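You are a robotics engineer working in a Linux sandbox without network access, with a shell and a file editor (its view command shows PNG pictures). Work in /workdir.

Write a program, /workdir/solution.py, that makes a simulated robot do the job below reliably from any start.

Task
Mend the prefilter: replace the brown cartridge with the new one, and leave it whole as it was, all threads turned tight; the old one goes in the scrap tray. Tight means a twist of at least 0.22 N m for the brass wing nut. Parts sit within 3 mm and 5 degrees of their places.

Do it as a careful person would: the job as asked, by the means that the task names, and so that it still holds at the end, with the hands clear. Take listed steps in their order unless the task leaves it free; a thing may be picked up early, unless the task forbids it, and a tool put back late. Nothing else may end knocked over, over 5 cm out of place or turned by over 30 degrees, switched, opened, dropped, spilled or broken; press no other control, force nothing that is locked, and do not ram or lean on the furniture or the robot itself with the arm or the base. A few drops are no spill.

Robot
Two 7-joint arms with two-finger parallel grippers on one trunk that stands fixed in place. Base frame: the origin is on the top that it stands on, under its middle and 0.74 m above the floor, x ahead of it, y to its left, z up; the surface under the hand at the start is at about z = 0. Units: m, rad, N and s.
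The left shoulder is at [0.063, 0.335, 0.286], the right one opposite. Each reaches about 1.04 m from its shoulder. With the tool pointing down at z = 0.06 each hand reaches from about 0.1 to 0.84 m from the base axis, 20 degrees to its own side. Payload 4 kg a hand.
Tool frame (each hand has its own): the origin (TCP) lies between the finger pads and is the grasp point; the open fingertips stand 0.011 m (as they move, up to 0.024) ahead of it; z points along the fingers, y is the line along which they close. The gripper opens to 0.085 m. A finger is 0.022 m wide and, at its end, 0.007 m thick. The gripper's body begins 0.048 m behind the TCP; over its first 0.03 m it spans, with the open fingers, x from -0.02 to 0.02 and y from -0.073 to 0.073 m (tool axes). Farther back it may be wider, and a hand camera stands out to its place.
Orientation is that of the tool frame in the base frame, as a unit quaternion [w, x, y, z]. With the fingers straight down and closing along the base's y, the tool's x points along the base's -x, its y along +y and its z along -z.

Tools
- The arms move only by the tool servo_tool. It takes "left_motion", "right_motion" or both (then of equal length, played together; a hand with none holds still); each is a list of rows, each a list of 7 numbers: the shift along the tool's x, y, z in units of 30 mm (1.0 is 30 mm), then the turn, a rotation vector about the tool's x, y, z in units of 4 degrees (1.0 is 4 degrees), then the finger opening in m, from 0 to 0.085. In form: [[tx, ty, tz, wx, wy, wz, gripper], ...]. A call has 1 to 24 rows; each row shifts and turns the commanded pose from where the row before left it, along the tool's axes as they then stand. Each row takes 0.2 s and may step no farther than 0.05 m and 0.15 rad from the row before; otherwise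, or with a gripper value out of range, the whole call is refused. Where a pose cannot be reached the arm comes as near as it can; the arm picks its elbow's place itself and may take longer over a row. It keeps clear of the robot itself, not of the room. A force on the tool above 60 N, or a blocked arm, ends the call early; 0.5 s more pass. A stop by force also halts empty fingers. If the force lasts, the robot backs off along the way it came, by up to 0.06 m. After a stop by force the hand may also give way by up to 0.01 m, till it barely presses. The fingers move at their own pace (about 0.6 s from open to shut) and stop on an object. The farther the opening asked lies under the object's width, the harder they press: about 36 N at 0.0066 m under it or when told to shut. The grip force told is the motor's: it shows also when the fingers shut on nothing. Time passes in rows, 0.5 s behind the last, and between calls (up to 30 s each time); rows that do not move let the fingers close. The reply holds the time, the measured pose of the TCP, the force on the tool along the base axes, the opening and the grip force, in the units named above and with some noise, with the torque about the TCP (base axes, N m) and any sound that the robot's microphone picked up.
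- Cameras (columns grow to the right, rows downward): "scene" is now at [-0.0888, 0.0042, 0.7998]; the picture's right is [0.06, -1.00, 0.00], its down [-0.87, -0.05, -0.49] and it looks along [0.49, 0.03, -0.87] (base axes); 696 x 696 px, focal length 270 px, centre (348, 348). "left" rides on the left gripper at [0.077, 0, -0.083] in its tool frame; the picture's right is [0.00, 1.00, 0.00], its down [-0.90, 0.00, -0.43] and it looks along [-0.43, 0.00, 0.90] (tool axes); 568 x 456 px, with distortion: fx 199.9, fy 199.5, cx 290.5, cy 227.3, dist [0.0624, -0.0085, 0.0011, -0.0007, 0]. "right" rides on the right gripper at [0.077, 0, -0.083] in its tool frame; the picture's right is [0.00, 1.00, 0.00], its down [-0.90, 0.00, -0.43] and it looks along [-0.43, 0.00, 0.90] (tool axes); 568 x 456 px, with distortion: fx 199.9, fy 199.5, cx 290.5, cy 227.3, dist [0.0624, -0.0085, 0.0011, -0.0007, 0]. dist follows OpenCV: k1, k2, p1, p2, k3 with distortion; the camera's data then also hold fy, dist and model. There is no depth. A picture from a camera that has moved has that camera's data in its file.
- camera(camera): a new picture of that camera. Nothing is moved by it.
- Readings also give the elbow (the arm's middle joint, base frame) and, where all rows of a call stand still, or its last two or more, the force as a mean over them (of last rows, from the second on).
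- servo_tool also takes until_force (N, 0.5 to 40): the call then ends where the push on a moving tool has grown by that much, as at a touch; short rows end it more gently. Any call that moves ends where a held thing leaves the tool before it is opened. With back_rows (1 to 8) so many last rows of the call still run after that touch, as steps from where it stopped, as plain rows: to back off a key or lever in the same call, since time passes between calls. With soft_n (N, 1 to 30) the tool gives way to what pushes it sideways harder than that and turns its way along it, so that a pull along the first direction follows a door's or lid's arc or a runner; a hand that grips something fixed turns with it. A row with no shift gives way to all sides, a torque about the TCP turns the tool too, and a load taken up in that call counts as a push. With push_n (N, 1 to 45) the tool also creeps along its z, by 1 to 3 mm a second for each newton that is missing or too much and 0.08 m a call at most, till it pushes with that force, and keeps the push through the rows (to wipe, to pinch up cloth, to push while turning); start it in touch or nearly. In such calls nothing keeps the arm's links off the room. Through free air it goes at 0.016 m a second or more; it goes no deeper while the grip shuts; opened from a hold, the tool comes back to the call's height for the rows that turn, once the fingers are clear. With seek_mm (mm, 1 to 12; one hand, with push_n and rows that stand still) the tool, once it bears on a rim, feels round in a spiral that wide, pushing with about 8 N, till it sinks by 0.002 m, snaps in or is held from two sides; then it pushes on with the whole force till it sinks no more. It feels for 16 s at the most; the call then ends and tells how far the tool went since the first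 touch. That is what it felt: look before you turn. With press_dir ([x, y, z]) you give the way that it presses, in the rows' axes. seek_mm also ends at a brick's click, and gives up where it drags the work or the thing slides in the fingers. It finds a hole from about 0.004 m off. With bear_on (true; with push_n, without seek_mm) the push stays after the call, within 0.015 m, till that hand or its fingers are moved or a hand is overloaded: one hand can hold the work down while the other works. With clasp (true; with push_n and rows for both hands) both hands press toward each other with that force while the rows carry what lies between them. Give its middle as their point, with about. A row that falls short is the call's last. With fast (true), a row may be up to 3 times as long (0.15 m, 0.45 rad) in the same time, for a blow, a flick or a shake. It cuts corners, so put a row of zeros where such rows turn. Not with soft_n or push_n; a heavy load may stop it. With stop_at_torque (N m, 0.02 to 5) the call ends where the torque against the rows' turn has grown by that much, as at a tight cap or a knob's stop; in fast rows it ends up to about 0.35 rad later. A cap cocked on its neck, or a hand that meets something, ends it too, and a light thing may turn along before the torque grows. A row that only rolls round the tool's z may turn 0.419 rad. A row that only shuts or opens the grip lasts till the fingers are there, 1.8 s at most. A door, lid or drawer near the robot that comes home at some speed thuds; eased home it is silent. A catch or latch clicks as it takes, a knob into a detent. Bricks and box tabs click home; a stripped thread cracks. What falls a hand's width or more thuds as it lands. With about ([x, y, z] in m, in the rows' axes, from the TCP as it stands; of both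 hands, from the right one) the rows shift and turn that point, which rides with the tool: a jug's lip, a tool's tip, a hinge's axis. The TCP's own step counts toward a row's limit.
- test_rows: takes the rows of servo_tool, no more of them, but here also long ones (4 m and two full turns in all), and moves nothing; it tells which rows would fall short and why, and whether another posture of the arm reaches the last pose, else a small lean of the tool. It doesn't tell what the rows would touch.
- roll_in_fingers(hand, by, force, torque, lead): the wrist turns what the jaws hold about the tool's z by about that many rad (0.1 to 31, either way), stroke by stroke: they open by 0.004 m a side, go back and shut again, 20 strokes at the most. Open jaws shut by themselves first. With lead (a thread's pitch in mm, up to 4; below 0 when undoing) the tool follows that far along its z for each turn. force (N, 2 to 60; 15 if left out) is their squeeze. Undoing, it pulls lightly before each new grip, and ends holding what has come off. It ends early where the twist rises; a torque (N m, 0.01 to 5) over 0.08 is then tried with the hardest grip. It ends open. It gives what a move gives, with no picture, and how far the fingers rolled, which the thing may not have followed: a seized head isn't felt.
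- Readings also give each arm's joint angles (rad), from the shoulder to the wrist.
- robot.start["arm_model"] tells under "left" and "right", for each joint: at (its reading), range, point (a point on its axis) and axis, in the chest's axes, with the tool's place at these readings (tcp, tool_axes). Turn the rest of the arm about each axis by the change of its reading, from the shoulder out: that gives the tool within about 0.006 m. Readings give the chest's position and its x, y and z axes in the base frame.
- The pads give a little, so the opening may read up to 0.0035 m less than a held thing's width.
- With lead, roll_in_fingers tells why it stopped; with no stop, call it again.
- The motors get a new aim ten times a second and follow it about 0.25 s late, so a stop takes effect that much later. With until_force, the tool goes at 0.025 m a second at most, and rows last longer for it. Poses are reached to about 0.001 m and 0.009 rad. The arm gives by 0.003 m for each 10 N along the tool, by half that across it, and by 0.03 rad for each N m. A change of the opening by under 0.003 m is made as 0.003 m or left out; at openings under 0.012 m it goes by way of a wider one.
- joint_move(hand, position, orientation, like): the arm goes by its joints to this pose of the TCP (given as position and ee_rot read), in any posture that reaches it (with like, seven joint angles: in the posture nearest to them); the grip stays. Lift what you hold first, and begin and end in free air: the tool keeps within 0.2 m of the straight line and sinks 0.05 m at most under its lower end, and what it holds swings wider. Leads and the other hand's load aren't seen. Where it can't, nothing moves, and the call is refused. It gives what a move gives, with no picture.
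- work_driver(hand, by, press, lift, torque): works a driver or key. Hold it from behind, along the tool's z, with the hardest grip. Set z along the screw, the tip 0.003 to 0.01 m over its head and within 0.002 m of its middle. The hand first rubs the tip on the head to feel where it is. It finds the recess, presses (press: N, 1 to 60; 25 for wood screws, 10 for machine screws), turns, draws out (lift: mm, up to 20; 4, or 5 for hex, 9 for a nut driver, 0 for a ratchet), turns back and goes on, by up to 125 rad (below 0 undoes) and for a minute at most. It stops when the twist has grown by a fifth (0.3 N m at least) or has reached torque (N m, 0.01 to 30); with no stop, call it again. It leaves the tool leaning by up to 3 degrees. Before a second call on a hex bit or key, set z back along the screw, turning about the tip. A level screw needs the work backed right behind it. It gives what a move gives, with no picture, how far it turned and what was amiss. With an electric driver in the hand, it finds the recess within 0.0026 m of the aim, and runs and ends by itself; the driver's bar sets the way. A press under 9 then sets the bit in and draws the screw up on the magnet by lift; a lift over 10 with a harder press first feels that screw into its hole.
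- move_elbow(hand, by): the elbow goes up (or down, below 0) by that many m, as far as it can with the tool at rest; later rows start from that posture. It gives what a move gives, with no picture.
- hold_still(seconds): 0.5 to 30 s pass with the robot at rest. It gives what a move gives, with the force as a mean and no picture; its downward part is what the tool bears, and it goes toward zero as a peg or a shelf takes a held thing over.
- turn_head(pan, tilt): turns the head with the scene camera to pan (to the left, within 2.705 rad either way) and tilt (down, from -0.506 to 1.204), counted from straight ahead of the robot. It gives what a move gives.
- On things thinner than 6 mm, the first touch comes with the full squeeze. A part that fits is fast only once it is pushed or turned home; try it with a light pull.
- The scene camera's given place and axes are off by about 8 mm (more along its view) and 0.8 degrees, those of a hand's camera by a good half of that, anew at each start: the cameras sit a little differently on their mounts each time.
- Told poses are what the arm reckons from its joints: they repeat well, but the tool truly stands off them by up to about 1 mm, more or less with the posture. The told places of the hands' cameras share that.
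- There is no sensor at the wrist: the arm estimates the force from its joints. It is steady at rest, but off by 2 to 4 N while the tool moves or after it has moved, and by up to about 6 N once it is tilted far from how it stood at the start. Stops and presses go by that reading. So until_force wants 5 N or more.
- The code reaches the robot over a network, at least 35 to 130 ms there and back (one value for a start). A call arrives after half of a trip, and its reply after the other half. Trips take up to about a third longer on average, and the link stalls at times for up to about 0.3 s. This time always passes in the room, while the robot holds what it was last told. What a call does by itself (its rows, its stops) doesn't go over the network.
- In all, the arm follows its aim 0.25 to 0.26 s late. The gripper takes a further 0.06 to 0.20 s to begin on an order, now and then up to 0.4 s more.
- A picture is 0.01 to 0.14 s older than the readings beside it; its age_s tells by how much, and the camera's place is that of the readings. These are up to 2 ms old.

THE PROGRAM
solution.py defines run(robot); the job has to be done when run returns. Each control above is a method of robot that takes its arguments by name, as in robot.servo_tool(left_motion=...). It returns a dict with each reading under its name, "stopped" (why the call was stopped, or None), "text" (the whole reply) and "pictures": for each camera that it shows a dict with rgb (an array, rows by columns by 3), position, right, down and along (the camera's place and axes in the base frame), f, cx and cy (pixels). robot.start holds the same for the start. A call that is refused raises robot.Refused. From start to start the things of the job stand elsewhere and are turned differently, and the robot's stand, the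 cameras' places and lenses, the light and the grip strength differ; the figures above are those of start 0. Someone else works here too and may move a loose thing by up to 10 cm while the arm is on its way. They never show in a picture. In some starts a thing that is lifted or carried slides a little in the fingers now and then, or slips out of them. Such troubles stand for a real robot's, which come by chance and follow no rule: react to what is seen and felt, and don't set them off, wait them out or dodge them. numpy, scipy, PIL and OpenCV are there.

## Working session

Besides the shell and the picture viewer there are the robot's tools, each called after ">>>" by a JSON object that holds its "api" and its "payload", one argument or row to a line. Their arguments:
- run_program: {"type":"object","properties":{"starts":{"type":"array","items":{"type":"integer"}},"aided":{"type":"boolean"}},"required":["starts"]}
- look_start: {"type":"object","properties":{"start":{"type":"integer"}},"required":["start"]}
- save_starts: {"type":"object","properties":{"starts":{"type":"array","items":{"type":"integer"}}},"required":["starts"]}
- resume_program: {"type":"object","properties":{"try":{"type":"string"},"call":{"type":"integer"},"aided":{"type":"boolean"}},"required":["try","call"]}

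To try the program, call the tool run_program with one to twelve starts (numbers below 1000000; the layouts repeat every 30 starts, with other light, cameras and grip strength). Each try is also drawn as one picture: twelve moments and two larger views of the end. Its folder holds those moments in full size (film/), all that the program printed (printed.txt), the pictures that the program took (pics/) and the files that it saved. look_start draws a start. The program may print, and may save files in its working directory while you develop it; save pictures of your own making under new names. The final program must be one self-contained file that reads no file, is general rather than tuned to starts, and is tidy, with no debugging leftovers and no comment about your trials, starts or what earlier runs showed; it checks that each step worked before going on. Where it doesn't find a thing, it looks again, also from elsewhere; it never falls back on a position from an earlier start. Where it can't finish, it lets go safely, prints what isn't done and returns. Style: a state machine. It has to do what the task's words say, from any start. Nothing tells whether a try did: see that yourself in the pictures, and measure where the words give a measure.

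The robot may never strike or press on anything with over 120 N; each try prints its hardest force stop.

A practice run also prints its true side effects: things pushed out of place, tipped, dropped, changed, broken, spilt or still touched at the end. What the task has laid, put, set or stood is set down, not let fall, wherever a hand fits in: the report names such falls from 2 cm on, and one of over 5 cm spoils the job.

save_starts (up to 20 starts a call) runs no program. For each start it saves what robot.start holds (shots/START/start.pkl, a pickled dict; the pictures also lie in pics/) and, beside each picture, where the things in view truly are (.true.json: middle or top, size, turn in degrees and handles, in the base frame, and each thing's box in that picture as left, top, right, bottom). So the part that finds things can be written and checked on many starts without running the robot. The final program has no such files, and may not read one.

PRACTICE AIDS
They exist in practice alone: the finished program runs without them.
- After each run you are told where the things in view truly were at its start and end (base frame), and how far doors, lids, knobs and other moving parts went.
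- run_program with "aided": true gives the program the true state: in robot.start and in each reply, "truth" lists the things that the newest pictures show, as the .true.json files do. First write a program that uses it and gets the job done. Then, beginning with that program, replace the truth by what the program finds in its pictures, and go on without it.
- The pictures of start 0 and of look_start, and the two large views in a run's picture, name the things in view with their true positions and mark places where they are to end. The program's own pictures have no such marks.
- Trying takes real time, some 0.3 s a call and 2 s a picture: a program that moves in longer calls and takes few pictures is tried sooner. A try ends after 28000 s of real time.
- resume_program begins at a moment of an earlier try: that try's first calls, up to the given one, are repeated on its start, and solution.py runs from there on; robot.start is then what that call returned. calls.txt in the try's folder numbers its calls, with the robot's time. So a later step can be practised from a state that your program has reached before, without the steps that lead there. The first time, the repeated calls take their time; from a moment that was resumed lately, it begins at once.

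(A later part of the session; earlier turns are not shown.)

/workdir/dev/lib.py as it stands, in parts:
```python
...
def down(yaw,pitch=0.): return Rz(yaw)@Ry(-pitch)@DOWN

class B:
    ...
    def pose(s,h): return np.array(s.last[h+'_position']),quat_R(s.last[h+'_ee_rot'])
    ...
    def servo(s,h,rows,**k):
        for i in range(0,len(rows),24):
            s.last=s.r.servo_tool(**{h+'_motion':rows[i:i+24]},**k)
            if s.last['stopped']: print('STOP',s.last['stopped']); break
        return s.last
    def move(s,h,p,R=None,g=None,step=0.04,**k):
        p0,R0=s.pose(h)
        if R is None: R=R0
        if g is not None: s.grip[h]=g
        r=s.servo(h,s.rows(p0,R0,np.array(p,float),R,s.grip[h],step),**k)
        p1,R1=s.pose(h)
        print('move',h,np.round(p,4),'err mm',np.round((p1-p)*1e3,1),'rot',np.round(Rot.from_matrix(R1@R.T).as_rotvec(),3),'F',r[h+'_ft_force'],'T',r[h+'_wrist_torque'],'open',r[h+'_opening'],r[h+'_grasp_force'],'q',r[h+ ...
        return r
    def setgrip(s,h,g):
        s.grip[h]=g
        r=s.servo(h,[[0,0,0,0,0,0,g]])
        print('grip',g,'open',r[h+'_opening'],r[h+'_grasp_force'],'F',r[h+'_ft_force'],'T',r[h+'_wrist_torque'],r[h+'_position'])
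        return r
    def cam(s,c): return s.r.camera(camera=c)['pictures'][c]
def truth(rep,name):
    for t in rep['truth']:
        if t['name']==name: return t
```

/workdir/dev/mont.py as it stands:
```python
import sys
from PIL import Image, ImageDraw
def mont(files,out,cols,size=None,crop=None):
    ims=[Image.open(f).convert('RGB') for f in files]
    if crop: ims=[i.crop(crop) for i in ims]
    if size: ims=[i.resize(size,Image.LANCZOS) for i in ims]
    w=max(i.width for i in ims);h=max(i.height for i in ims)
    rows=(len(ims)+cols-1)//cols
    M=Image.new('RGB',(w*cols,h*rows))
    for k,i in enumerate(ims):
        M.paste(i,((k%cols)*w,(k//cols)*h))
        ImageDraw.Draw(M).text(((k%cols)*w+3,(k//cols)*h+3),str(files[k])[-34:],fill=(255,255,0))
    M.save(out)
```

```bash
cd /workdir; d=$(ls -d runs/* | tail -1); echo $d; cat $d/printed.txt; ls $d/pics | grep png | tr '\n' ' '
```

```text
runs/004_start0
move left [0.35 0.3  0.4 ] err mm [ 0.6 -0.7  0.1] rot [ 0.     0.002 -0.002] F [-0.4, 0.4, -1.3] T [-0.17, 0.03, 0.02] open 0.0853 0.0 q [0.122, -0.052, 0.021, 1.611, 0.002, 1.583, 3.042] pics []
move right [ 0.36 -0.1   0.3 ] err mm [ 0.2 -0.3 -0.3] rot [-0.003 -0.003 -0.003] F [-0.2, -0.6, 0.6] T [-0.07, -0.18, 0.06] open 0.0853 0.0 q [1.415, 0.241, 0.96, 1.703, -0.199, 1.304, 1.152] pics []
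roll 3.14 p [0.3606, -0.1003, 0.2999] F [-0.1, 0.8, -1.4] T [0.0, -0.13, -0.02] open 0.0853 0.1 q7 -1.37 ([0.36, -0.1, 0.204], -90.0, 0, [0.192, 0.215])  []
move right [ 0.36  -0.1    0.218] err mm [-0.7  0.5  0.3] rot [0.    0.    0.003] F [-0.9, -1.1, 0.2] T [0.2, -0.29, 0.02] open 0.0853 0.1 q [1.614, 0.831, 1.723, 1.887, -0.824, 1.468, -1.279] pics []
move right [ 0.36  -0.1    0.218] err mm [ 0.1 -0.7  0.2] rot [ 0.  0. -0.] F [-1.2, -0.4, 0.1] T [0.1, -0.32, -0.02] open 0.0853 0.1 q [1.611, 0.829, 1.721, 1.887, -0.824, 1.466, -1.278] pics []
grip 0.0 open 0.0189 35.7 F [-0.4, -0.2, 0.5] T [0.11, -0.22, -0.05] [0.3598, -0.1002, 0.2182]
([0.36, -0.1, 0.204], -90.0, 0, [0.192, 0.215])
roll -0.79 p [0.3599, -0.1, 0.2181] F [-0.4, 0.2, 0.6] T [-0.29, -0.07, -0.04] open 0.0189 35.7 q7 -0.648 ([0.36, -0.1, 0.204], -45.0, 0, [0.192, 0.215])  []
([0.36, -0.1, 0.204], -45.0, 0, [0.192, 0.215])
roll -0.79 p [0.3599, -0.1, 0.2182] F [0.0, 0.5, -0.8] T [0.02, 0.08, -0.04] open 0.0189 36.0 q7 -0.037 ([0.36, -0.1, 0.204], 0.0, 0, [0.192, 0.215])  []
([0.36, -0.1, 0.204], 0.0, 0, [0.192, 0.215])
roll -0.79 p [0.3598, -0.1001, 0.2184] F [1.3, -1.1, -1.5] T [0.23, 0.01, -0.02] open 0.0189 36.2 q7 0.586 ([0.36, -0.1, 0.204], 45.0, 0, [0.193, 0.216])  []
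([0.36, -0.1, 0.204], 45.0, 0, [0.193, 0.216])
roll -0.79 p [0.3598, -0.1001, 0.2185] F [-1.0, 0.1, 2.5] T [-0.05, -0.11, 0.07] open 0.0189 35.7 q7 1.251 ([0.36, -0.1, 0.204], 90.0, 0, [0.193, 0.216])  []
([0.36, -0.1, 0.204], 90.0, 0, [0.193, 0.216])
grip 0.075 open 0.0756 0.0 F [-0.7, 0.9, -1.0] T [-0.11, -0.18, 0.04] [0.3598, -0.1001, 0.2184]
roll 3.14 p [0.3605, -0.1003, 0.2179] F [0.2, -0.6, -0.3] T [-0.01, 0.08, -0.02] open 0.0756 0.1 q7 -1.182 ([0.36, -0.1, 0.204], 90.0, 0, [0.193, 0.216])  []
move right [ 0.36  -0.1    0.218] err mm [-0.4 -0.4  0.1] rot [ 0.004  0.001 -0.   ] F [-0.1, -0.7, 0.8] T [0.05, 0.06, -0.1] open 0.0756 0.1 q [1.585, 0.949, 1.836, 1.888, -0.906, 1.595, -1.173] pics []
grip 0.0 open 0.0189 35.7 F [2.0, 0.3, 0.3] T [-0.07, -0.04, -0.13] [0.36, -0.1003, 0.2181]
([0.36, -0.1, 0.204], 90.0, 0, [0.193, 0.216])
roll -0.79 p [0.3601, -0.1002, 0.2182] F [4.7, 0.2, -1.4] T [-0.04, 0.25, 0.08] open 0.0189 36.1 q7 -0.518 ([0.36, -0.1, 0.204], 136.0, 0, [0.193, 0.216])  []
([0.36, -0.1, 0.204], 136.0, 0, [0.193, 0.216])
roll -0.79 p [0.36, -0.1002, 0.2183] F [2.8, 0.4, -1.0] T [-0.09, -0.06, -0.03] open 0.0189 35.6 q7 0.11 ([0.36, -0.1, 0.204], -179.0, 0, [0.193, 0.216])  []
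([0.36, -0.1, 0.204], -179.0, 0, [0.193, 0.216])
roll -0.79 p [0.36, -0.1001, 0.2184] F [0.3, -0.6, -0.1] T [0.25, -0.13, -0.06] open 0.0189 35.5 q7 0.712 ([0.36, -0.1, 0.205], -135.0, 0, [0.193, 0.216])  []
([0.36, -0.1, 0.205], -135.0, 0, [0.193, 0.216])
roll -0.79 p [0.3599, -0.1001, 0.2186] F [0.1, -0.7, -1.5] T [0.12, -0.12, -0.06] open 0.0189 35.5 q7 1.349 ([0.36, -0.1, 0.205], -90.0, 0, [0.193, 0.216])  []
([0.36, -0.1, 0.205], -90.0, 0, [0.193, 0.216])
grip 0.075 open 0.0753 0.1 F [-0.4, -1.0, -2.0] T [0.17, -0.18, -0.06] [0.3599, -0.1, 0.2183]
roll 3.14 p [0.3592, -0.0999, 0.218] F [0.7, -1.4, -1.5] T [0.29, 0.11, 0.13] open 0.0753 0.0 q7 -1.157 ([0.36, -0.1, 0.205], -90.0, 0, [0.193, 0.216])  []
move right [ 0.36  -0.1    0.218] err mm [0.1 0.  0.3] rot [ 0.001  0.007 -0.003] F [0.3, -0.8, -1.2] T [0.18, 0.0, 0.11] open 0.0753 0.0 q [1.574, 0.972, 1.852, 1.88, -0.916, 1.623, -1.164] pics []
grip 0.0 open 0.0189 35.9 F [-0.3, -0.8, -1.0] T [0.17, 0.03, 0.1] [0.3599, -0.1, 0.2181]
([0.36, -0.1, 0.205], -90.0, 0, [0.193, 0.216])
roll -0.79 p [0.3598, -0.1002, 0.2182] F [0.7, -1.3, -0.7] T [0.11, -0.02, -0.1] open 0.0189 35.6 q7 -0.494 ([0.36, -0.1, 0.205], -45.0, 0, [0.193, 0.216])  []
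([0.36, -0.1, 0.205], -45.0, 0, [0.193, 0.216])
roll -0.79 p [0.3597, -0.1002, 0.2183] F [-0.1, 0.3, 0.2] T [-0.15, 0.04, -0.05] open 0.0189 35.8 q7 0.131 ([0.36, -0.1, 0.205], 0.0, 0, [0.194, 0.217])  []
([0.36, -0.1, 0.205], 0.0, 0, [0.194, 0.217])
roll -0.79 p [0.3597, -0.1004, 0.2184] F [0.6, 0.6, -0.9] T [-0.13, 0.02, -0.09] open 0.0189 35.9 q7 0.733 ([0.36, -0.1, 0.205], 45.0, 0, [0.194, 0.217])  []
([0.36, -0.1, 0.205], 45.0, 0, [0.194, 0.217])
roll -0.79 p [0.3598, -0.1005, 0.2186] F [-0.1, -0.9, -0.4] T [0.17, 0.03, 0.03] open 0.0189 35.8 q7 1.372 ([0.36, -0.1, 0.205], 90.0, 0, [0.194, 0.217])  []
([0.36, -0.1, 0.205], 90.0, 0, [0.194, 0.217])
grip 0.075 open 0.0756 0.0 F [-0.1, -1.0, -0.7] T [0.19, 0.06, 0.04] [0.3598, -0.1006, 0.2183]
roll 3.14 p [0.36, -0.0996, 0.2179] F [-0.7, -2.0, 0.2] T [0.42, -0.26, 0.1] open 0.0756 0.1 q7 -1.138 ([0.36, -0.1, 0.205], 90.0, 0, [0.194, 0.217])  []
move right [ 0.36  -0.1    0.218] err mm [ 0.   0.2 -0.2] rot [0.003 0.003 0.001] F [-0.8, -2.0, 0.3] T [0.43, -0.29, 0.09] open 0.0756 0.1 q [1.567, 0.998, 1.88, 1.885, -0.934, 1.651, -1.136] pics []
grip 0.0 open 0.0189 35.7 F [-1.0, -1.6, 0.4] T [0.38, -0.4, 0.04] [0.3601, -0.1006, 0.2183]
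([0.36, -0.1, 0.205], 90.0, 0, [0.194, 0.217])
roll -0.79 p [0.3603, -0.1004, 0.2185] F [-0.2, 0.5, 0.8] T [-0.08, -0.25, 0.01] open 0.0189 35.9 q7 -0.476 ([0.36, -0.1, 0.206], 135.0, 0, [0.194, 0.217])  []
([0.36, -0.1, 0.206], 135.0, 0, [0.194, 0.217])
roll -0.79 p [0.3603, -0.1002, 0.2186] F [-0.2, 0.1, -0.7] T [-0.18, -0.17, -0.05] open 0.0189 35.5 q7 0.159 ([0.36, -0.1, 0.206], 180.0, 0, [0.194, 0.217])  []
([0.36, -0.1, 0.206], 180.0, 0, [0.194, 0.217])
roll -0.79 p [0.3602, -0.1, 0.2185] F [-0.8, -0.1, -1.5] T [0.13, -0.3, -0.03] open 0.0189 35.3 q7 0.766 ([0.36, -0.1, 0.206], -135.0, 0, [0.194, 0.217])  []
([0.36, -0.1, 0.206], -135.0, 0, [0.194, 0.217])
roll -0.79 p [0.3599, -0.1, 0.2186] F [-1.2, 0.8, 3.1] T [0.39, -0.14, -0.11] open 0.0189 35.9 q7 1.391 ([0.36, -0.1, 0.206], -90.0, 0, [0.195, 0.218])  []
([0.36, -0.1, 0.206], -90.0, 0, [0.195, 0.218])
grip 0.075 open 0.0753 0.1 F [-0.1, -2.2, -0.1] T [0.39, -0.06, 0.04] [0.36, -0.1003, 0.2185]
roll 3.14 p [0.3605, -0.1005, 0.2181] F [0.1, 0.4, -0.6] T [0.0, 0.0, -0.04] open 0.0753 0.1 q7 -1.131 ([0.36, -0.1, 0.206], -90.0, 0, [0.195, 0.218])  []
move right [ 0.36  -0.1    0.218] err mm [-0.3  0.5  0.3] rot [ 0.    -0.003 -0.   ] F [-0.4, -0.3, -0.7] T [0.16, -0.16, 0.01] open 0.0753 0.0 q [1.571, 1.018, 1.901, 1.885, -0.942, 1.667, -1.129] pics []
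000_left.png 000_right.png 000_scene.png 004_right.png 009_right.png 011_right.png 013_right.png 015_right.png 018_right.png 020_right.png 026_right.png 028_right.png 031_right.png 033_right.png 035_right.png 041_right.png 043_right.png 046_right.png 048_right.png 050_right.png 056_right.png 058_right.png 060_right.png 063_right.png 065_right.png 
```

```bash
cd /workdir; cat > dev/e3.py <<'E'
def tr(b,name):
    t=truth(b.last,name); return None if t is None else (t['centre'],t['yaw'],t['tilt'],t['foot_top_z'])
def show(b,h,tag):
    r=b.last
    print(tag,r[h+'_position'],'F',r[h+'_ft_force'],'Tz',r[h+'_wrist_torque'][2],'o',r[h+'_opening'],r['text'].split('time_s')[0], [l for l in r['text'].split('\n') if 'sound' in l or 'hear' in l])
def roll(b,h,ang,dz,n,**k):
    rows=[[0,0,dz/n/0.03,0,0,ang/n/math.radians(4),b.grip[h]]]*n
    return b.servo(h,rows,**k)
def run(robot):
    b=B(robot)
    c=[0.36,-0.1]
    h='right'
    z=0.218+0.0025
    for k in range(4,26):
        b.move(h,[c[0],c[1],z],down(-1.5*math.pi))
        b.setgrip(h,0.0)
        roll(b,h,-math.pi,-0.000625,8); z+=0.000625
        f0=b.last[h+'_ft_force'][2]
        if k>=10:
            roll(b,h,0,-0.004,2); show(b,h,f'{k} pull')
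            if b.last[h+'_ft_force'][2]>-5:
                b.last=robot.camera(camera=h); print(tr(b,'brass wing nut'))
                roll(b,h,0,-0.02,4); show(b,h,'lift')
                b.last=robot.camera(camera=h); print(tr(b,'brass wing nut'))
                break
            roll(b,h,0,0.004,2)
            if k%3==0: b.last=robot.camera(camera=h); print(tr(b,'brass wing nut'))
        b.setgrip(h,0.075)
        roll(b,h,math.pi,0,8)
    b.move(h,[c[0],c[1],0.30],down(-math.pi/2)); b.cam(h)
    b.move('left',[c[0]-0.02,c[1]+0.17,0.26],down(-math.pi/2,0.0)); b.cam('left')
E
sed -i "s/^        print('move',h/        if VERB: print('move',h/; s/^        print('grip',g/        if VERB: print('grip',g/; s/^DOWN=/VERB=False\nDOWN=/" dev/lib.py
cat dev/lib.py dev/e3.py > solution.py
```

```text
(no output)
```

>>> {"api": "resume_program", "payload": {
  "try": "004_start0",
  "call": 59,
  "aided": true
}}

```text
start 0: the program crashed; ended at 153 s after 51 calls; force stops 0; side effects: wf nut is still touched; picture: runs/005_start0/film.png
truly, at the start (base frame, m): cartridge middle [0.259, -0.21, 0.055], turned 42.0 degrees; clear filter dome middle [0.36, -0.1, 0.119], turned -90.0 degrees; brass wing nut middle [0.36, -0.1, 0.204], turned -90.0 degrees; brown cartridge middle [0.36, -0.1, 0.108], turned -90.0 degrees; scrap top [0.34, 0.19, 0.004], turned -90.0 degrees; scrap tray middle [0.34, 0.19, 0.015], turned -90.0 degrees; food tin middle [0.12, -0.08, 0.053], turned -97.0 degrees; leaflet middle [0.712, 0.025, 0.133], turned -89.0 degrees
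truly, at the end (base frame, m): cartridge middle [0.259, -0.21, 0.055], turned 42.0 degrees; clear filter dome middle [0.36, -0.1, 0.119], turned -90.0 degrees; brass wing nut middle [0.36, -0.1, 0.236], turned 68.0 degrees; brown cartridge middle [0.36, -0.1, 0.108], turned -90.0 degrees; scrap top [0.34, 0.19, 0.004], turned -90.0 degrees; food tin middle [0.12, -0.08, 0.053], turned -97.0 degrees; scrap tray middle [0.34, 0.19, 0.015], turned -90.0 degrees; leaflet middle [0.712, 0.025, 0.133], turned -89.0 degrees
10 pull [0.36, -0.0996, 0.224] F [2.5, 4.4, -8.9] Tz 0.1 o 0.0175  []
11 pull [0.3599, -0.0998, 0.2257] F [-0.1, 3.7, -7.7] Tz -0.13 o 0.0175  []
12 pull [0.3608, -0.1002, 0.2304] F [0.4, -1.0, -1.7] Tz -0.18 o 0.0175  []
([0.361, -0.1, 0.216], 68.0, 1, [0.204, 0.228])
lift [0.3601, -0.1001, 0.2499] F [0.3, -0.8, -1.7] Tz -0.14 o 0.0175  []
([0.36, -0.1, 0.236], 68.0, 1, [0.224, 0.248])
Traceback (most recent call last):
  File "solution.py", line 75, in run
    b.move(h,[c[0],c[1],0.30],down(-math.pi/2)); b.cam(h)
    ~~~~~~^^^^^^^^^^^^^^^^^^^^^^^^^^^^^^^^^^^^^
  File "solution.py", line 30, in move
    p0,R0=s.pose(h)
          ~~~~~~^^^
  File "solution.py", line 16, in pose
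    def pose(s,h): return np.array(s.last[h+'_position']),quat_R(s.last[h+'_ee_rot'])
                                   ~~~~~~^^^^^^^^^^^^^^^
KeyError: 'right_position'
```

```bash
cd /workdir; d=$(ls -d runs/* | tail -1); echo $d; ls $d/pics | grep png | tr '\n' ' '
```

```text
runs/005_start0
132_right.png 134_right.png 
```

```bash
cd /workdir; python3 -c "
from PIL import Image
M=Image.new('RGB',(1800,600))
for k,f in enumerate(['runs/004_start0/pics/011_right.png','runs/005_start0/pics/132_right.png','runs/005_start0/pics/134_right.png']):
    M.paste(Image.open(f).crop((215,160,365,310)).resize((600,600),Image.BICUBIC),(k*600,0))
M.save('dev/m1.png')
"
```

```text
(no output)
```

View /workdir/dev/m1.png

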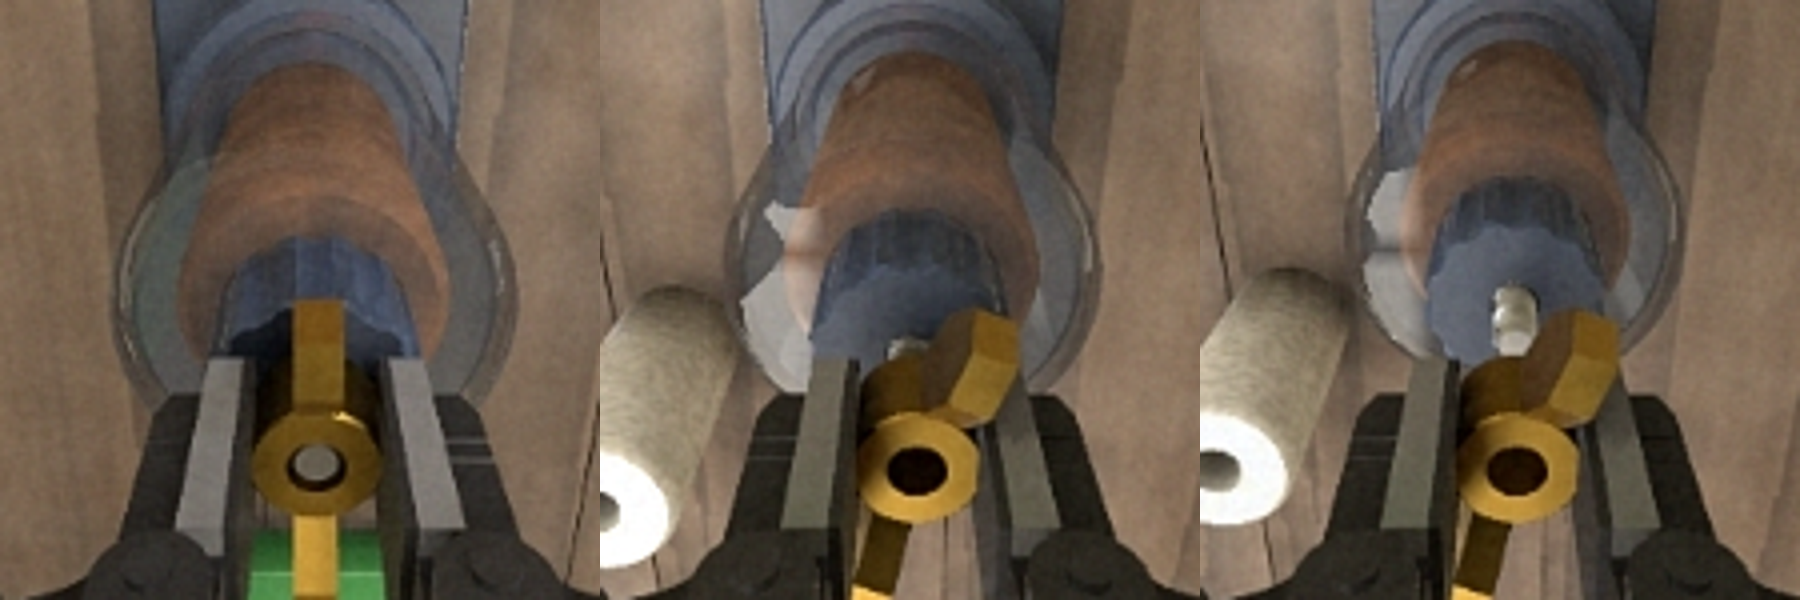

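```bash
cd /workdir; tail -5 runs/005_start0/calls.txt; cat >> dev/lib.py <<'E'
def tr(b,name):
    rep=b.r.camera(camera='scene')
    t=truth(rep,name); return None if t is None else (t['centre'],t['yaw'],t['tilt'],t['foot_top_z'])
def show(b,h,tag):
    r=b.last
    print(tag,r[h+'_position'],'F',r[h+'_ft_force'],'T',r[h+'_wrist_torque'],'o',r[h+'_opening'],r[h+'_grasp_force'],r['text'].split('time_s')[0], [l for l in r['text'].split('\n') if 'sound' in l or 'hear' in l])
def roll(b,h,ang,dz,n,**k):
    rows=[[0,0,dz/n/0.03,0,0,ang/n/math.radians(4),b.grip[h]]]*n
    return b.servo(h,rows,**k)
E
cat > dev/e4.py <<'E'
def run(robot):
    b=B(robot); b.last=robot.hold_still(seconds=0.5)
    c=[0.36,-0.1]; h='right'; b.grip[h]=0.
    Y=down(-math.pi/2)
    b.move(h,[c[0],c[1],0.30],Y)
    N=[0.47,-0.28]; D=[0.37,-0.36]
    b.move(h,[*N,0.30],Y); b.move(h,[*N,0.04],Y)
    b.move(h,[*N,0.015],Y,until_force=6,step=0.004); show(b,h,'nut down')
    b.setgrip(h,0.06); b.move(h,[*N,0.07],Y); b.cam(h); b.move(h,[*N,0.3],Y,g=0.085); print(tr(b,'brass wing nut'))
    Y=down(0)
    b.move(h,[c[0],c[1],0.30],Y); b.move(h,[c[0],c[1],0.25],Y); b.cam(h)
    b.move(h,[c[0],c[1],0.196],Y); b.cam(h); b.setgrip(h,0.0); show(b,h,'dome grip'); b.cam(h)
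    b.move(h,[c[0],c[1],0.206],Y,step=0.003); show(b,h,'dome up 10')
    b.move(h,[c[0],c[1],0.38],Y,step=0.02); show(b,h,'dome up'); b.cam(h); print(tr(b,'clear filter dome'))
    b.move(h,[*D,0.38],Y); b.move(h,[*D,0.165],Y); b.move(h,[*D,0.14],Y,until_force=6,step=0.004); show(b,h,'dome down')
    b.setgrip(h,0.085); b.move(h,[*D,0.21],Y); b.cam(h); b.move(h,[*D,0.35],Y); print(tr(b,'clear filter dome'))
    h='left'
    b.move(h,[c[0],c[1],0.33],Y); b.cam(h); b.move(h,[c[0],c[1],0.25],Y); b.cam(h)
    b.move(h,[c[0],c[1],0.163],Y);show(b,h,'old'); b.cam(h); b.setgrip(h,0.0); show(b,h,'old grip'); b.cam(h)
    b.move(h,[c[0],c[1],0.173],Y,step=0.003); show(b,h,'old up 10')
    b.move(h,[c[0],c[1],0.34],Y,step=0.02); show(b,h,'old up'); b.cam(h)
    T=[0.34,0.19]
    b.move(h,[*T,0.34],Y); b.move(h,[*T,0.13],Y); b.move(h,[*T,0.10],Y,until_force=6,step=0.004); show(b,h,'old down')
    b.setgrip(h,0.085); b.move(h,[*T,0.17],Y); b.cam(h); b.move(h,[*T,0.35],Y); print(tr(b,'brown cartridge'))
    h='right'
    b.move(h,[c[0],c[1],0.33],Y); b.cam(h); b.move(h,[c[0],c[1],0.25],Y); b.cam(h)
    b.move(h,[c[0]-0.08,c[1],0.30],down(0,0.3))
    b.move(h,[c[0]-0.08,c[1],0.20],down(0,0.6)); b.cam(h)
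    b.move(h,[c[0]-0.08,c[1],0.35],down(0,0.0))
E
cat dev/lib.py dev/e4.py > solution.py
```

```text
106 150.0 s servo_tool
107 151.0 s servo_tool
108 151.1 s camera
109 152.5 s servo_tool
110 152.6 s camera
```

>>> {"api": "resume_program", "payload": {
  "try": "005_start0",
  "call": 109,
  "aided": true
}}

```text
start 0: the program ran to its end; ended at 221 s after 56 calls; force stops 0; side effects: none; picture: runs/006_start0/film.png
truly, at the start (base frame, m): cartridge middle [0.259, -0.21, 0.055], turned 42.0 degrees; clear filter dome middle [0.36, -0.1, 0.119], turned -90.0 degrees; brass wing nut middle [0.36, -0.1, 0.204], turned -90.0 degrees; brown cartridge middle [0.36, -0.1, 0.108], turned -90.0 degrees; scrap top [0.34, 0.19, 0.004], turned -90.0 degrees; scrap tray middle [0.34, 0.19, 0.015], turned -90.0 degrees; food tin middle [0.12, -0.08, 0.053], turned -97.0 degrees; leaflet middle [0.712, 0.025, 0.133], turned -89.0 degrees
truly, at the end (base frame, m): cartridge middle [0.259, -0.21, 0.055], turned 42.0 degrees; clear filter dome middle [0.371, -0.36, 0.074], turned -90.0 degrees; brass wing nut middle [0.47, -0.28, 0.012], turned 67.0 degrees; brown cartridge middle [0.34, 0.19, 0.059], turned -90.0 degrees; scrap top [0.34, 0.19, 0.004], turned -90.0 degrees; food tin middle [0.12, -0.08, 0.053], turned -97.0 degrees; scrap tray middle [0.34, 0.19, 0.015], turned -90.0 degrees
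STOP stopped in row 6 (right hand): the force on the tool changed by as much as was asked; the commanded pose now lies on the row's line, as far along as the tool got
nut down [0.4696, -0.2789, 0.0257] F [-0.6, -1.4, 1.1] T [0.32, -0.11, 0.08] o 0.0175 35.7  []
([0.47, -0.28, 0.012], 67.0, 0, [0.0, 0.023])
dome grip [0.3599, -0.0998, 0.1964] F [0.1, -0.9, -0.5] T [0.25, -0.16, -0.12] o 0.0359 35.7  []
dome up 10 [0.3604, -0.1, 0.2063] F [-0.9, -0.7, -3.6] T [0.24, -0.3, -0.14] o 0.0359 35.7  []
dome up [0.3602, -0.0999, 0.3797] F [-0.3, -0.6, -2.2] T [-0.02, -0.2, -0.02] o 0.0359 35.3  []
([0.36, -0.1, 0.302], -90.0, 0, [0.228, 0.376])
STOP stopped in row 6 (right hand): the force on the tool changed by as much as was asked; the commanded pose now lies on the row's line, as far along as the tool got
dome down [0.3711, -0.3607, 0.1513] F [-0.8, -1.4, 0.8] T [0.21, -0.25, 0.0] o 0.0359 35.6  []
([0.371, -0.36, 0.074], -90.0, 0, [0.0, 0.147])
old [0.3608, -0.1012, 0.1631] F [1.3, -0.7, -2.0] T [0.0, 0.27, -0.02] o 0.0853 0.0  []
old grip [0.3602, -0.1007, 0.1627] F [0.9, 0.1, -1.2] T [0.0, 0.32, -0.08] o 0.0529 35.1  []
old up 10 [0.3605, -0.1002, 0.1737] F [1.2, -1.4, -5.1] T [0.18, 0.35, -0.14] o 0.0529 35.6  []
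old up [0.3598, -0.1, 0.3405] F [-1.1, 0.4, -2.7] T [-0.12, -0.04, -0.07] o 0.0529 35.6  []
STOP stopped in row 6 (left hand): the force on the tool changed by as much as was asked; the commanded pose now lies on the row's line, as far along as the tool got
old down [0.3409, 0.1901, 0.1138] F [0.5, -1.2, -1.8] T [0.07, 0.21, 0.12] o 0.0529 36.0  []
([0.34, 0.19, 0.059], -90.0, 0, [0.004, 0.114])
```

```bash
cd /workdir; d=$(ls -d runs/* | tail -1); echo $d; head -c 1500 $d/printed.txt; ls $d/pics | grep png | tr '\n' ' '; tail -1 $d/calls.txt
```

```text
runs/006_start0
STOP stopped in row 6 (right hand): the force on the tool changed by as much as was asked; the commanded pose now lies on the row's line, as far along as the tool got
nut down [0.4696, -0.2789, 0.0257] F [-0.6, -1.4, 1.1] T [0.32, -0.11, 0.08] o 0.0175 35.7  []
([0.47, -0.28, 0.012], 67.0, 0, [0.0, 0.023])
dome grip [0.3599, -0.0998, 0.1964] F [0.1, -0.9, -0.5] T [0.25, -0.16, -0.12] o 0.0359 35.7  []
dome up 10 [0.3604, -0.1, 0.2063] F [-0.9, -0.7, -3.6] T [0.24, -0.3, -0.14] o 0.0359 35.7  []
dome up [0.3602, -0.0999, 0.3797] F [-0.3, -0.6, -2.2] T [-0.02, -0.2, -0.02] o 0.0359 35.3  []
([0.36, -0.1, 0.302], -90.0, 0, [0.228, 0.376])
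STOP stopped in row 6 (right hand): the force on the tool changed by as much as was asked; the commanded pose now lies on the row's line, as far along as the tool got
dome down [0.3711, -0.3607, 0.1513] F [-0.8, -1.4, 0.8] T [0.21, -0.25, 0.0] o 0.0359 35.6  []
([0.371, -0.36, 0.074], -90.0, 0, [0.0, 0.147])
old [0.3608, -0.1012, 0.1631] F [1.3, -0.7, -2.0] T [0.0, 0.27, -0.02] o 0.0853 0.0  []
old grip [0.3602, -0.1007, 0.1627] F [0.9, 0.1, -1.2] T [0.0, 0.32, -0.08] o 0.0529 35.1  []
old up 10 [0.3605, -0.1002, 0.1737] F [1.2, -1.4, -5.1] T [0.18, 0.35, -0.14] o 0.0529 35.6  []
old up [0.3598, -0.1, 0.3405] F [-1.1, 0.4, -2.7] T [-0.12, -0.04, -0.07] o 0.0529 35.6  []
STOP stopped in row 6 (left hand): the force on the tool changed by as much as was asked; the commanded pose now lies on the row's line, as far along as the tool got
old down [0144_right.png 146_scene.png 149_right.png 151_right.png 153_right.png 157_right.png 158_scene.png 164_right.png 167_scene.png 169_left.png 171_left.png 173_left.png 175_left.png 179_left.png 186_left.png 188_scene.png 190_right.png 192_right.png 195_right.png 165 221.3 s servo_tool
```

```bash
cd /workdir; python3 -c "
import sys;sys.path.insert(0,'dev')
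from mont import mont
P='runs/006_start0/pics/'
mont([P+n+'.png' for n in '144_right 149_right 153_right 157_right 164_right 169_left 171_left 175_left 179_left 186_left 192_right 195_right'.split()],'dev/m1.png',4,crop=(165,90,415,340),size=(450,450))
"
```

```text
(no output)
```

View /workdir/dev/m1.png

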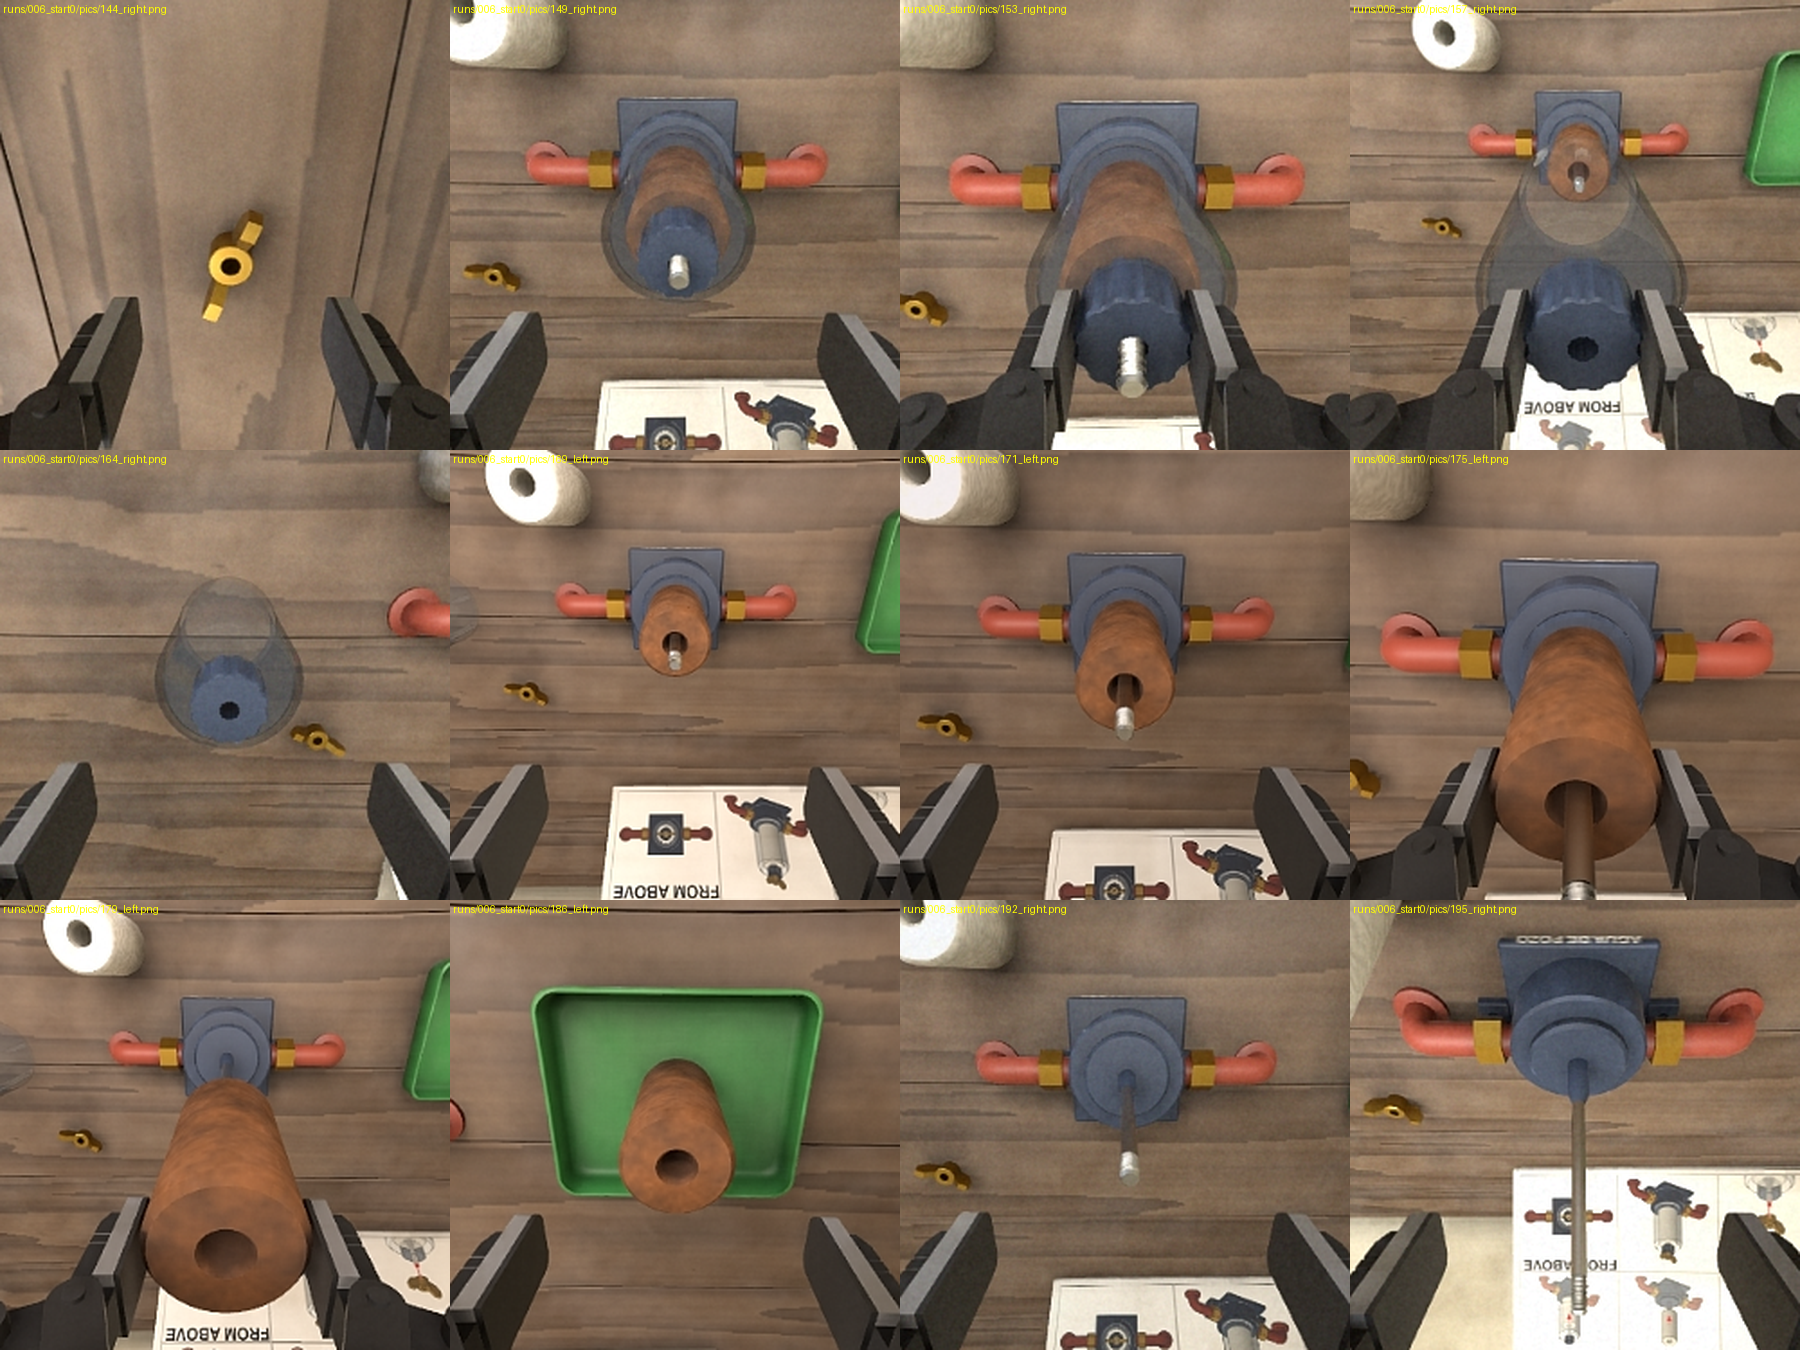

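```bash
cd /workdir; sed -i "s/if s.last\['stopped'\]: print('STOP',s.last\['stopped'\]); break/if s.last['stopped']: print('STOP',s.last['stopped'][:75]); break/" dev/lib.py
sed -i "s/r\['text'\].split('time_s')\[0\]/r['text'].split('time_s')[0][:300]/" dev/lib.py
cat > dev/e5.py <<'E'
def run(robot):
    b=B(robot); b.last=robot.hold_still(seconds=0.5)
    c=[0.36,-0.1]; h='right'
    N=[0.47,-0.28]; D=[0.371,-0.36]; C=[0.259,-0.21]
    Y=down(0)
    b.move(h,[*C,0.3],Y); b.move(h,[*C,0.17],Y); b.cam(h); b.move(h,[*C,0.11],Y); b.setgrip(h,0.0); show(b,h,'new grip'); b.cam(h)
    b.move(h,[*C,0.34],Y); b.move(h,[*c,0.34],Y); b.move(h,[*c,0.325],Y); b.cam(h)
    b.move(h,[*c,0.15],Y,until_force=8,step=0.01); show(b,h,'new down')
    b.setgrip(h,0.085); b.move(h,[*c,0.25],Y); b.cam(h); b.move(h,[*c,0.3],Y); print(tr(b,'cartridge'))
    b.move(h,[*D,0.3],Y); b.move(h,[*D,0.151],Y); b.setgrip(h,0.0); show(b,h,'dome grip')
    b.move(h,[*D,0.38],Y); b.move(h,[*c,0.38],Y); b.move(h,[*c,0.37],Y); b.cam(h)
    b.move(h,[*c,0.235],Y,until_force=8,step=0.01); show(b,h,'dome mid'); b.cam(h)
    b.move(h,[*c,0.185],Y,until_force=8,step=0.004); show(b,h,'dome down'); b.cam(h)
    b.setgrip(h,0.085); b.move(h,[*c,0.25],Y); b.cam(h); b.move(h,[*c,0.3],Y); print(tr(b,'clear filter dome'))
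    Y=down(-math.pi/2)
    b.move(h,[*N,0.3],Y); b.move(h,[*N,0.06],Y,g=0.05); b.move(h,[*N,0.026],Y); b.setgrip(h,0.0); show(b,h,'nut grip'); b.cam(h)
    b.move(h,[*N,0.27],Y); b.move(h,[*c,0.27],Y); b.move(h,[*c,0.24],Y); b.cam(h)
    b.move(h,[*c,0.215],Y,until_force=6,step=0.003); show(b,h,'nut down'); b.cam(h);  print(tr(b,'brass wing nut'))
    for k in range(4):
        roll(b,h,math.pi,0,8,push_n=5); show(b,h,f'turn {k}'); print(tr(b,'brass wing nut'))
        roll(b,h,0,-0.004,2); show(b,h,'pull'); roll(b,h,0,0.004,2)
        b.setgrip(h,0.075); roll(b,h,-math.pi,0,8); b.move(h,[*c,b.pose(h)[0][2]],Y); b.setgrip(h,0.0); show(b,h,'regrip')
E
cat dev/lib.py dev/e5.py > solution.py
```

```text
(no output)
```

>>> {"api": "resume_program", "payload": {
  "try": "006_start0",
  "call": 165,
  "aided": true
}}

```text
start 0: the program ran to its end; ended at 343 s after 77 calls; force stops 0; side effects: wf nut is still touched; picture: runs/007_start0/film.png
truly, at the start (base frame, m): cartridge middle [0.259, -0.21, 0.055], turned 42.0 degrees; clear filter dome middle [0.36, -0.1, 0.119], turned -90.0 degrees; brass wing nut middle [0.36, -0.1, 0.204], turned -90.0 degrees; brown cartridge middle [0.36, -0.1, 0.108], turned -90.0 degrees; scrap top [0.34, 0.19, 0.004], turned -90.0 degrees; scrap tray middle [0.34, 0.19, 0.015], turned -90.0 degrees; food tin middle [0.12, -0.08, 0.053], turned -97.0 degrees; leaflet middle [0.712, 0.025, 0.133], turned -89.0 degrees
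truly, at the end (base frame, m): cartridge middle [0.36, -0.101, 0.108], turned 42.0 degrees; clear filter dome middle [0.36, -0.099, 0.118], turned -91.0 degrees; brass wing nut middle [0.36, -0.1, 0.209], turned 68.0 degrees; brown cartridge middle [0.34, 0.19, 0.059], turned -90.0 degrees; scrap top [0.34, 0.19, 0.004], turned -90.0 degrees; food tin middle [0.12, -0.08, 0.053], turned -97.0 degrees; scrap tray middle [0.34, 0.19, 0.015], turned -90.0 degrees; leaflet middle [0.712, 0.025, 0.133], turned -89.0 degrees
new grip [0.2601, -0.2099, 0.1096] F [1.9, -0.9, 0.2] T [0.08, 0.14, 0.0] o 0.0516 35.7  []
STOP stopped in row 18 (right hand): the force on the tool changed by as much as
new down [0.3608, -0.1006, 0.1625] F [0.7, 0.4, 1.8] T [0.02, 0.05, 0.05] o 0.0516 34.8  []
([0.36, -0.101, 0.108], 42.0, 0, [0.053, 0.163])
dome grip [0.3697, -0.3615, 0.1513] F [0.8, 0.8, -1.4] T [0.01, 0.13, 0.07] o 0.0359 35.3  []
dome mid [0.3601, -0.1008, 0.235] F [1.2, 0.9, -0.9] T [-0.08, 0.15, 0.01] o 0.0359 35.5  []
STOP stopped in row 7 (right hand): the force on the tool changed by as much as 
dome down [0.3595, -0.1004, 0.2138] F [0.2, -0.2, 1.5] T [0.04, 0.13, -0.01] o 0.0359 36.1  []
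([0.36, -0.099, 0.119], -91.0, 0, [0.045, 0.192])
nut grip [0.4699, -0.2798, 0.0265] F [0.4, -0.7, 0.7] T [0.03, 0.05, 0.1] o 0.0175 35.5  []
STOP stopped in row 5 (right hand): the force on the tool changed by as much as 
nut down [0.3614, -0.1009, 0.2335] F [0.9, -1.1, 0.2] T [-0.11, -0.02, -0.02] o 0.0175 35.7  []
([0.361, -0.101, 0.219], 68.0, 0, [0.207, 0.23])
turn 0 [0.36, -0.1004, 0.2256] F [-3.6, 0.4, 3.3] T [-0.25, -0.09, 0.2] o 0.0175 36.3  []
([0.36, -0.1, 0.21], -112.0, 0, [0.199, 0.222])
pull [0.3601, -0.1004, 0.2256] F [-3.0, 1.8, -5.1] T [-0.19, -0.16, 0.13] o 0.0175 35.5  []
regrip [0.3598, -0.0994, 0.2232] F [0.0, 0.0, -0.6] T [0.03, 0.21, 0.02] o 0.0175 35.6  []
turn 1 [0.3597, -0.101, 0.2225] F [-1.4, -2.1, 4.3] T [-0.13, -0.11, 0.01] o 0.0175 35.8  []
([0.36, -0.1, 0.21], 68.0, 0, [0.198, 0.221])
pull [0.3597, -0.101, 0.2225] F [0.6, -1.2, -5.7] T [-0.15, -0.19, -0.04] o 0.0175 36.1  []
regrip [0.36, -0.1, 0.2205] F [1.5, -0.6, 0.2] T [-0.04, -0.14, 0.01] o 0.0175 36.0  []
turn 2 [0.36, -0.1004, 0.22] F [0.3, -3.5, 2.1] T [0.08, -0.14, 0.03] o 0.0175 36.1  []
([0.36, -0.1, 0.209], -112.0, 0, [0.198, 0.221])
pull [0.3601, -0.1004, 0.22] F [1.9, -2.3, -7.4] T [0.13, -0.15, -0.02] o 0.0175 35.4  []
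regrip [0.36, -0.1004, 0.2185] F [2.1, -0.6, -0.5] T [0.06, 0.08, 0.09] o 0.0175 36.0  []
turn 3 [0.36, -0.1005, 0.2177] F [-0.1, -1.6, 5.2] T [-0.04, 0.02, -0.09] o 0.0175 35.6  []
([0.36, -0.1, 0.209], 68.0, 0, [0.197, 0.22])
pull [0.36, -0.1005, 0.2177] F [0.9, 0.2, -3.1] T [-0.02, -0.05, -0.13] o 0.0175 35.7  []
regrip [0.36, -0.1002, 0.2161] F [-2.0, -0.1, 0.7] T [0.07, -0.09, 0.01] o 0.0175 35.6  []
```

```bash
cd /workdir; d=$(ls -d runs/* | tail -1); echo $d; head -c 1500 $d/printed.txt; ls $d/pics | grep png | tr '\n' ' '; tail -1 $d/calls.txt
```

```text
runs/007_start0
new grip [0.2601, -0.2099, 0.1096] F [1.9, -0.9, 0.2] T [0.08, 0.14, 0.0] o 0.0516 35.7  []
STOP stopped in row 18 (right hand): the force on the tool changed by as much as
new down [0.3608, -0.1006, 0.1625] F [0.7, 0.4, 1.8] T [0.02, 0.05, 0.05] o 0.0516 34.8  []
([0.36, -0.101, 0.108], 42.0, 0, [0.053, 0.163])
dome grip [0.3697, -0.3615, 0.1513] F [0.8, 0.8, -1.4] T [0.01, 0.13, 0.07] o 0.0359 35.3  []
dome mid [0.3601, -0.1008, 0.235] F [1.2, 0.9, -0.9] T [-0.08, 0.15, 0.01] o 0.0359 35.5  []
STOP stopped in row 7 (right hand): the force on the tool changed by as much as 
dome down [0.3595, -0.1004, 0.2138] F [0.2, -0.2, 1.5] T [0.04, 0.13, -0.01] o 0.0359 36.1  []
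([0.36, -0.099, 0.119], -91.0, 0, [0.045, 0.192])
nut grip [0.4699, -0.2798, 0.0265] F [0.4, -0.7, 0.7] T [0.03, 0.05, 0.1] o 0.0175 35.5  []
STOP stopped in row 5 (right hand): the force on the tool changed by as much as 
nut down [0.3614, -0.1009, 0.2335] F [0.9, -1.1, 0.2] T [-0.11, -0.02, -0.02] o 0.0175 35.7  []
([0.361, -0.101, 0.219], 68.0, 0, [0.207, 0.23])
turn 0 [0.36, -0.1004, 0.2256] F [-3.6, 0.4, 3.3] T [-0.25, -0.09, 0.2] o 0.0175 36.3  []
([0.36, -0.1, 0.21], -112.0, 0, [0.199, 0.222])
pull [0.3601, -0.1004, 0.2256] F [-3.0, 1.8, -5.1] T [-0.19, -0.16, 0.13] o 0.0175 35.5  []
regrip [0.3598, -0.0994, 0.2232] F [0.0, 0.0, -0.6] T [0.03, 0.21, 0.02] o 0.0175 35.6  []
turn 1 [0.3597, -0.101, 0.2225] F [-1.4, -2.1, 4.3] T [-0.13, -0.11, 0.01] o 0.0175 35.8  []
([0.36, -0.1, 0.21], 68.0, 0, [0.198, 0.2203_right.png 207_right.png 211_right.png 216_right.png 218_scene.png 225_right.png 228_right.png 230_right.png 233_right.png 235_scene.png 240_right.png 244_right.png 246_right.png 247_scene.png 249_scene.png 257_scene.png 265_scene.png 273_scene.png 242 342.5 s servo_tool
```

```bash
cd /workdir; cat > dev/e6.py <<'E'
def yaw(b,h):
    R=b.pose(h)[1]; return round(math.degrees(math.atan2(-R[1,0],-R[0,0])),1)
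def run(robot):
    b=B(robot); b.last=robot.hold_still(seconds=0.5)
    c=[0.36,-0.1]; h='right'
    Y=down(-math.pi/2)
    z=0.223
    for k in range(12):
        b.setgrip(h,0.075); b.move(h,[*c,z],Y); b.setgrip(h,0.0); t0=b.last[h+'_wrist_torque'][2]
        r=roll(b,h,math.pi,0.000625,20,stop_at_torque=0.2); z-=0.000625
        print(k,yaw(b,h),t0,r[h+'_wrist_torque'][2],r[h+'_opening'],r[h+'_ft_force'])
        if r['stopped']: print(r['text']); break
        b.setgrip(h,0.075); roll(b,h,-math.pi,0,8)
    print(tr(b,'brass wing nut'))
    for k in range(24):
        r=roll(b,h,math.radians(5),0,2); show(b,h,f'{k} {yaw(b,h)}')
        if k%4==3: print(tr(b,'brass wing nut'))
E
cat dev/lib.py dev/e6.py > solution.py
```

```text
(no output)
```

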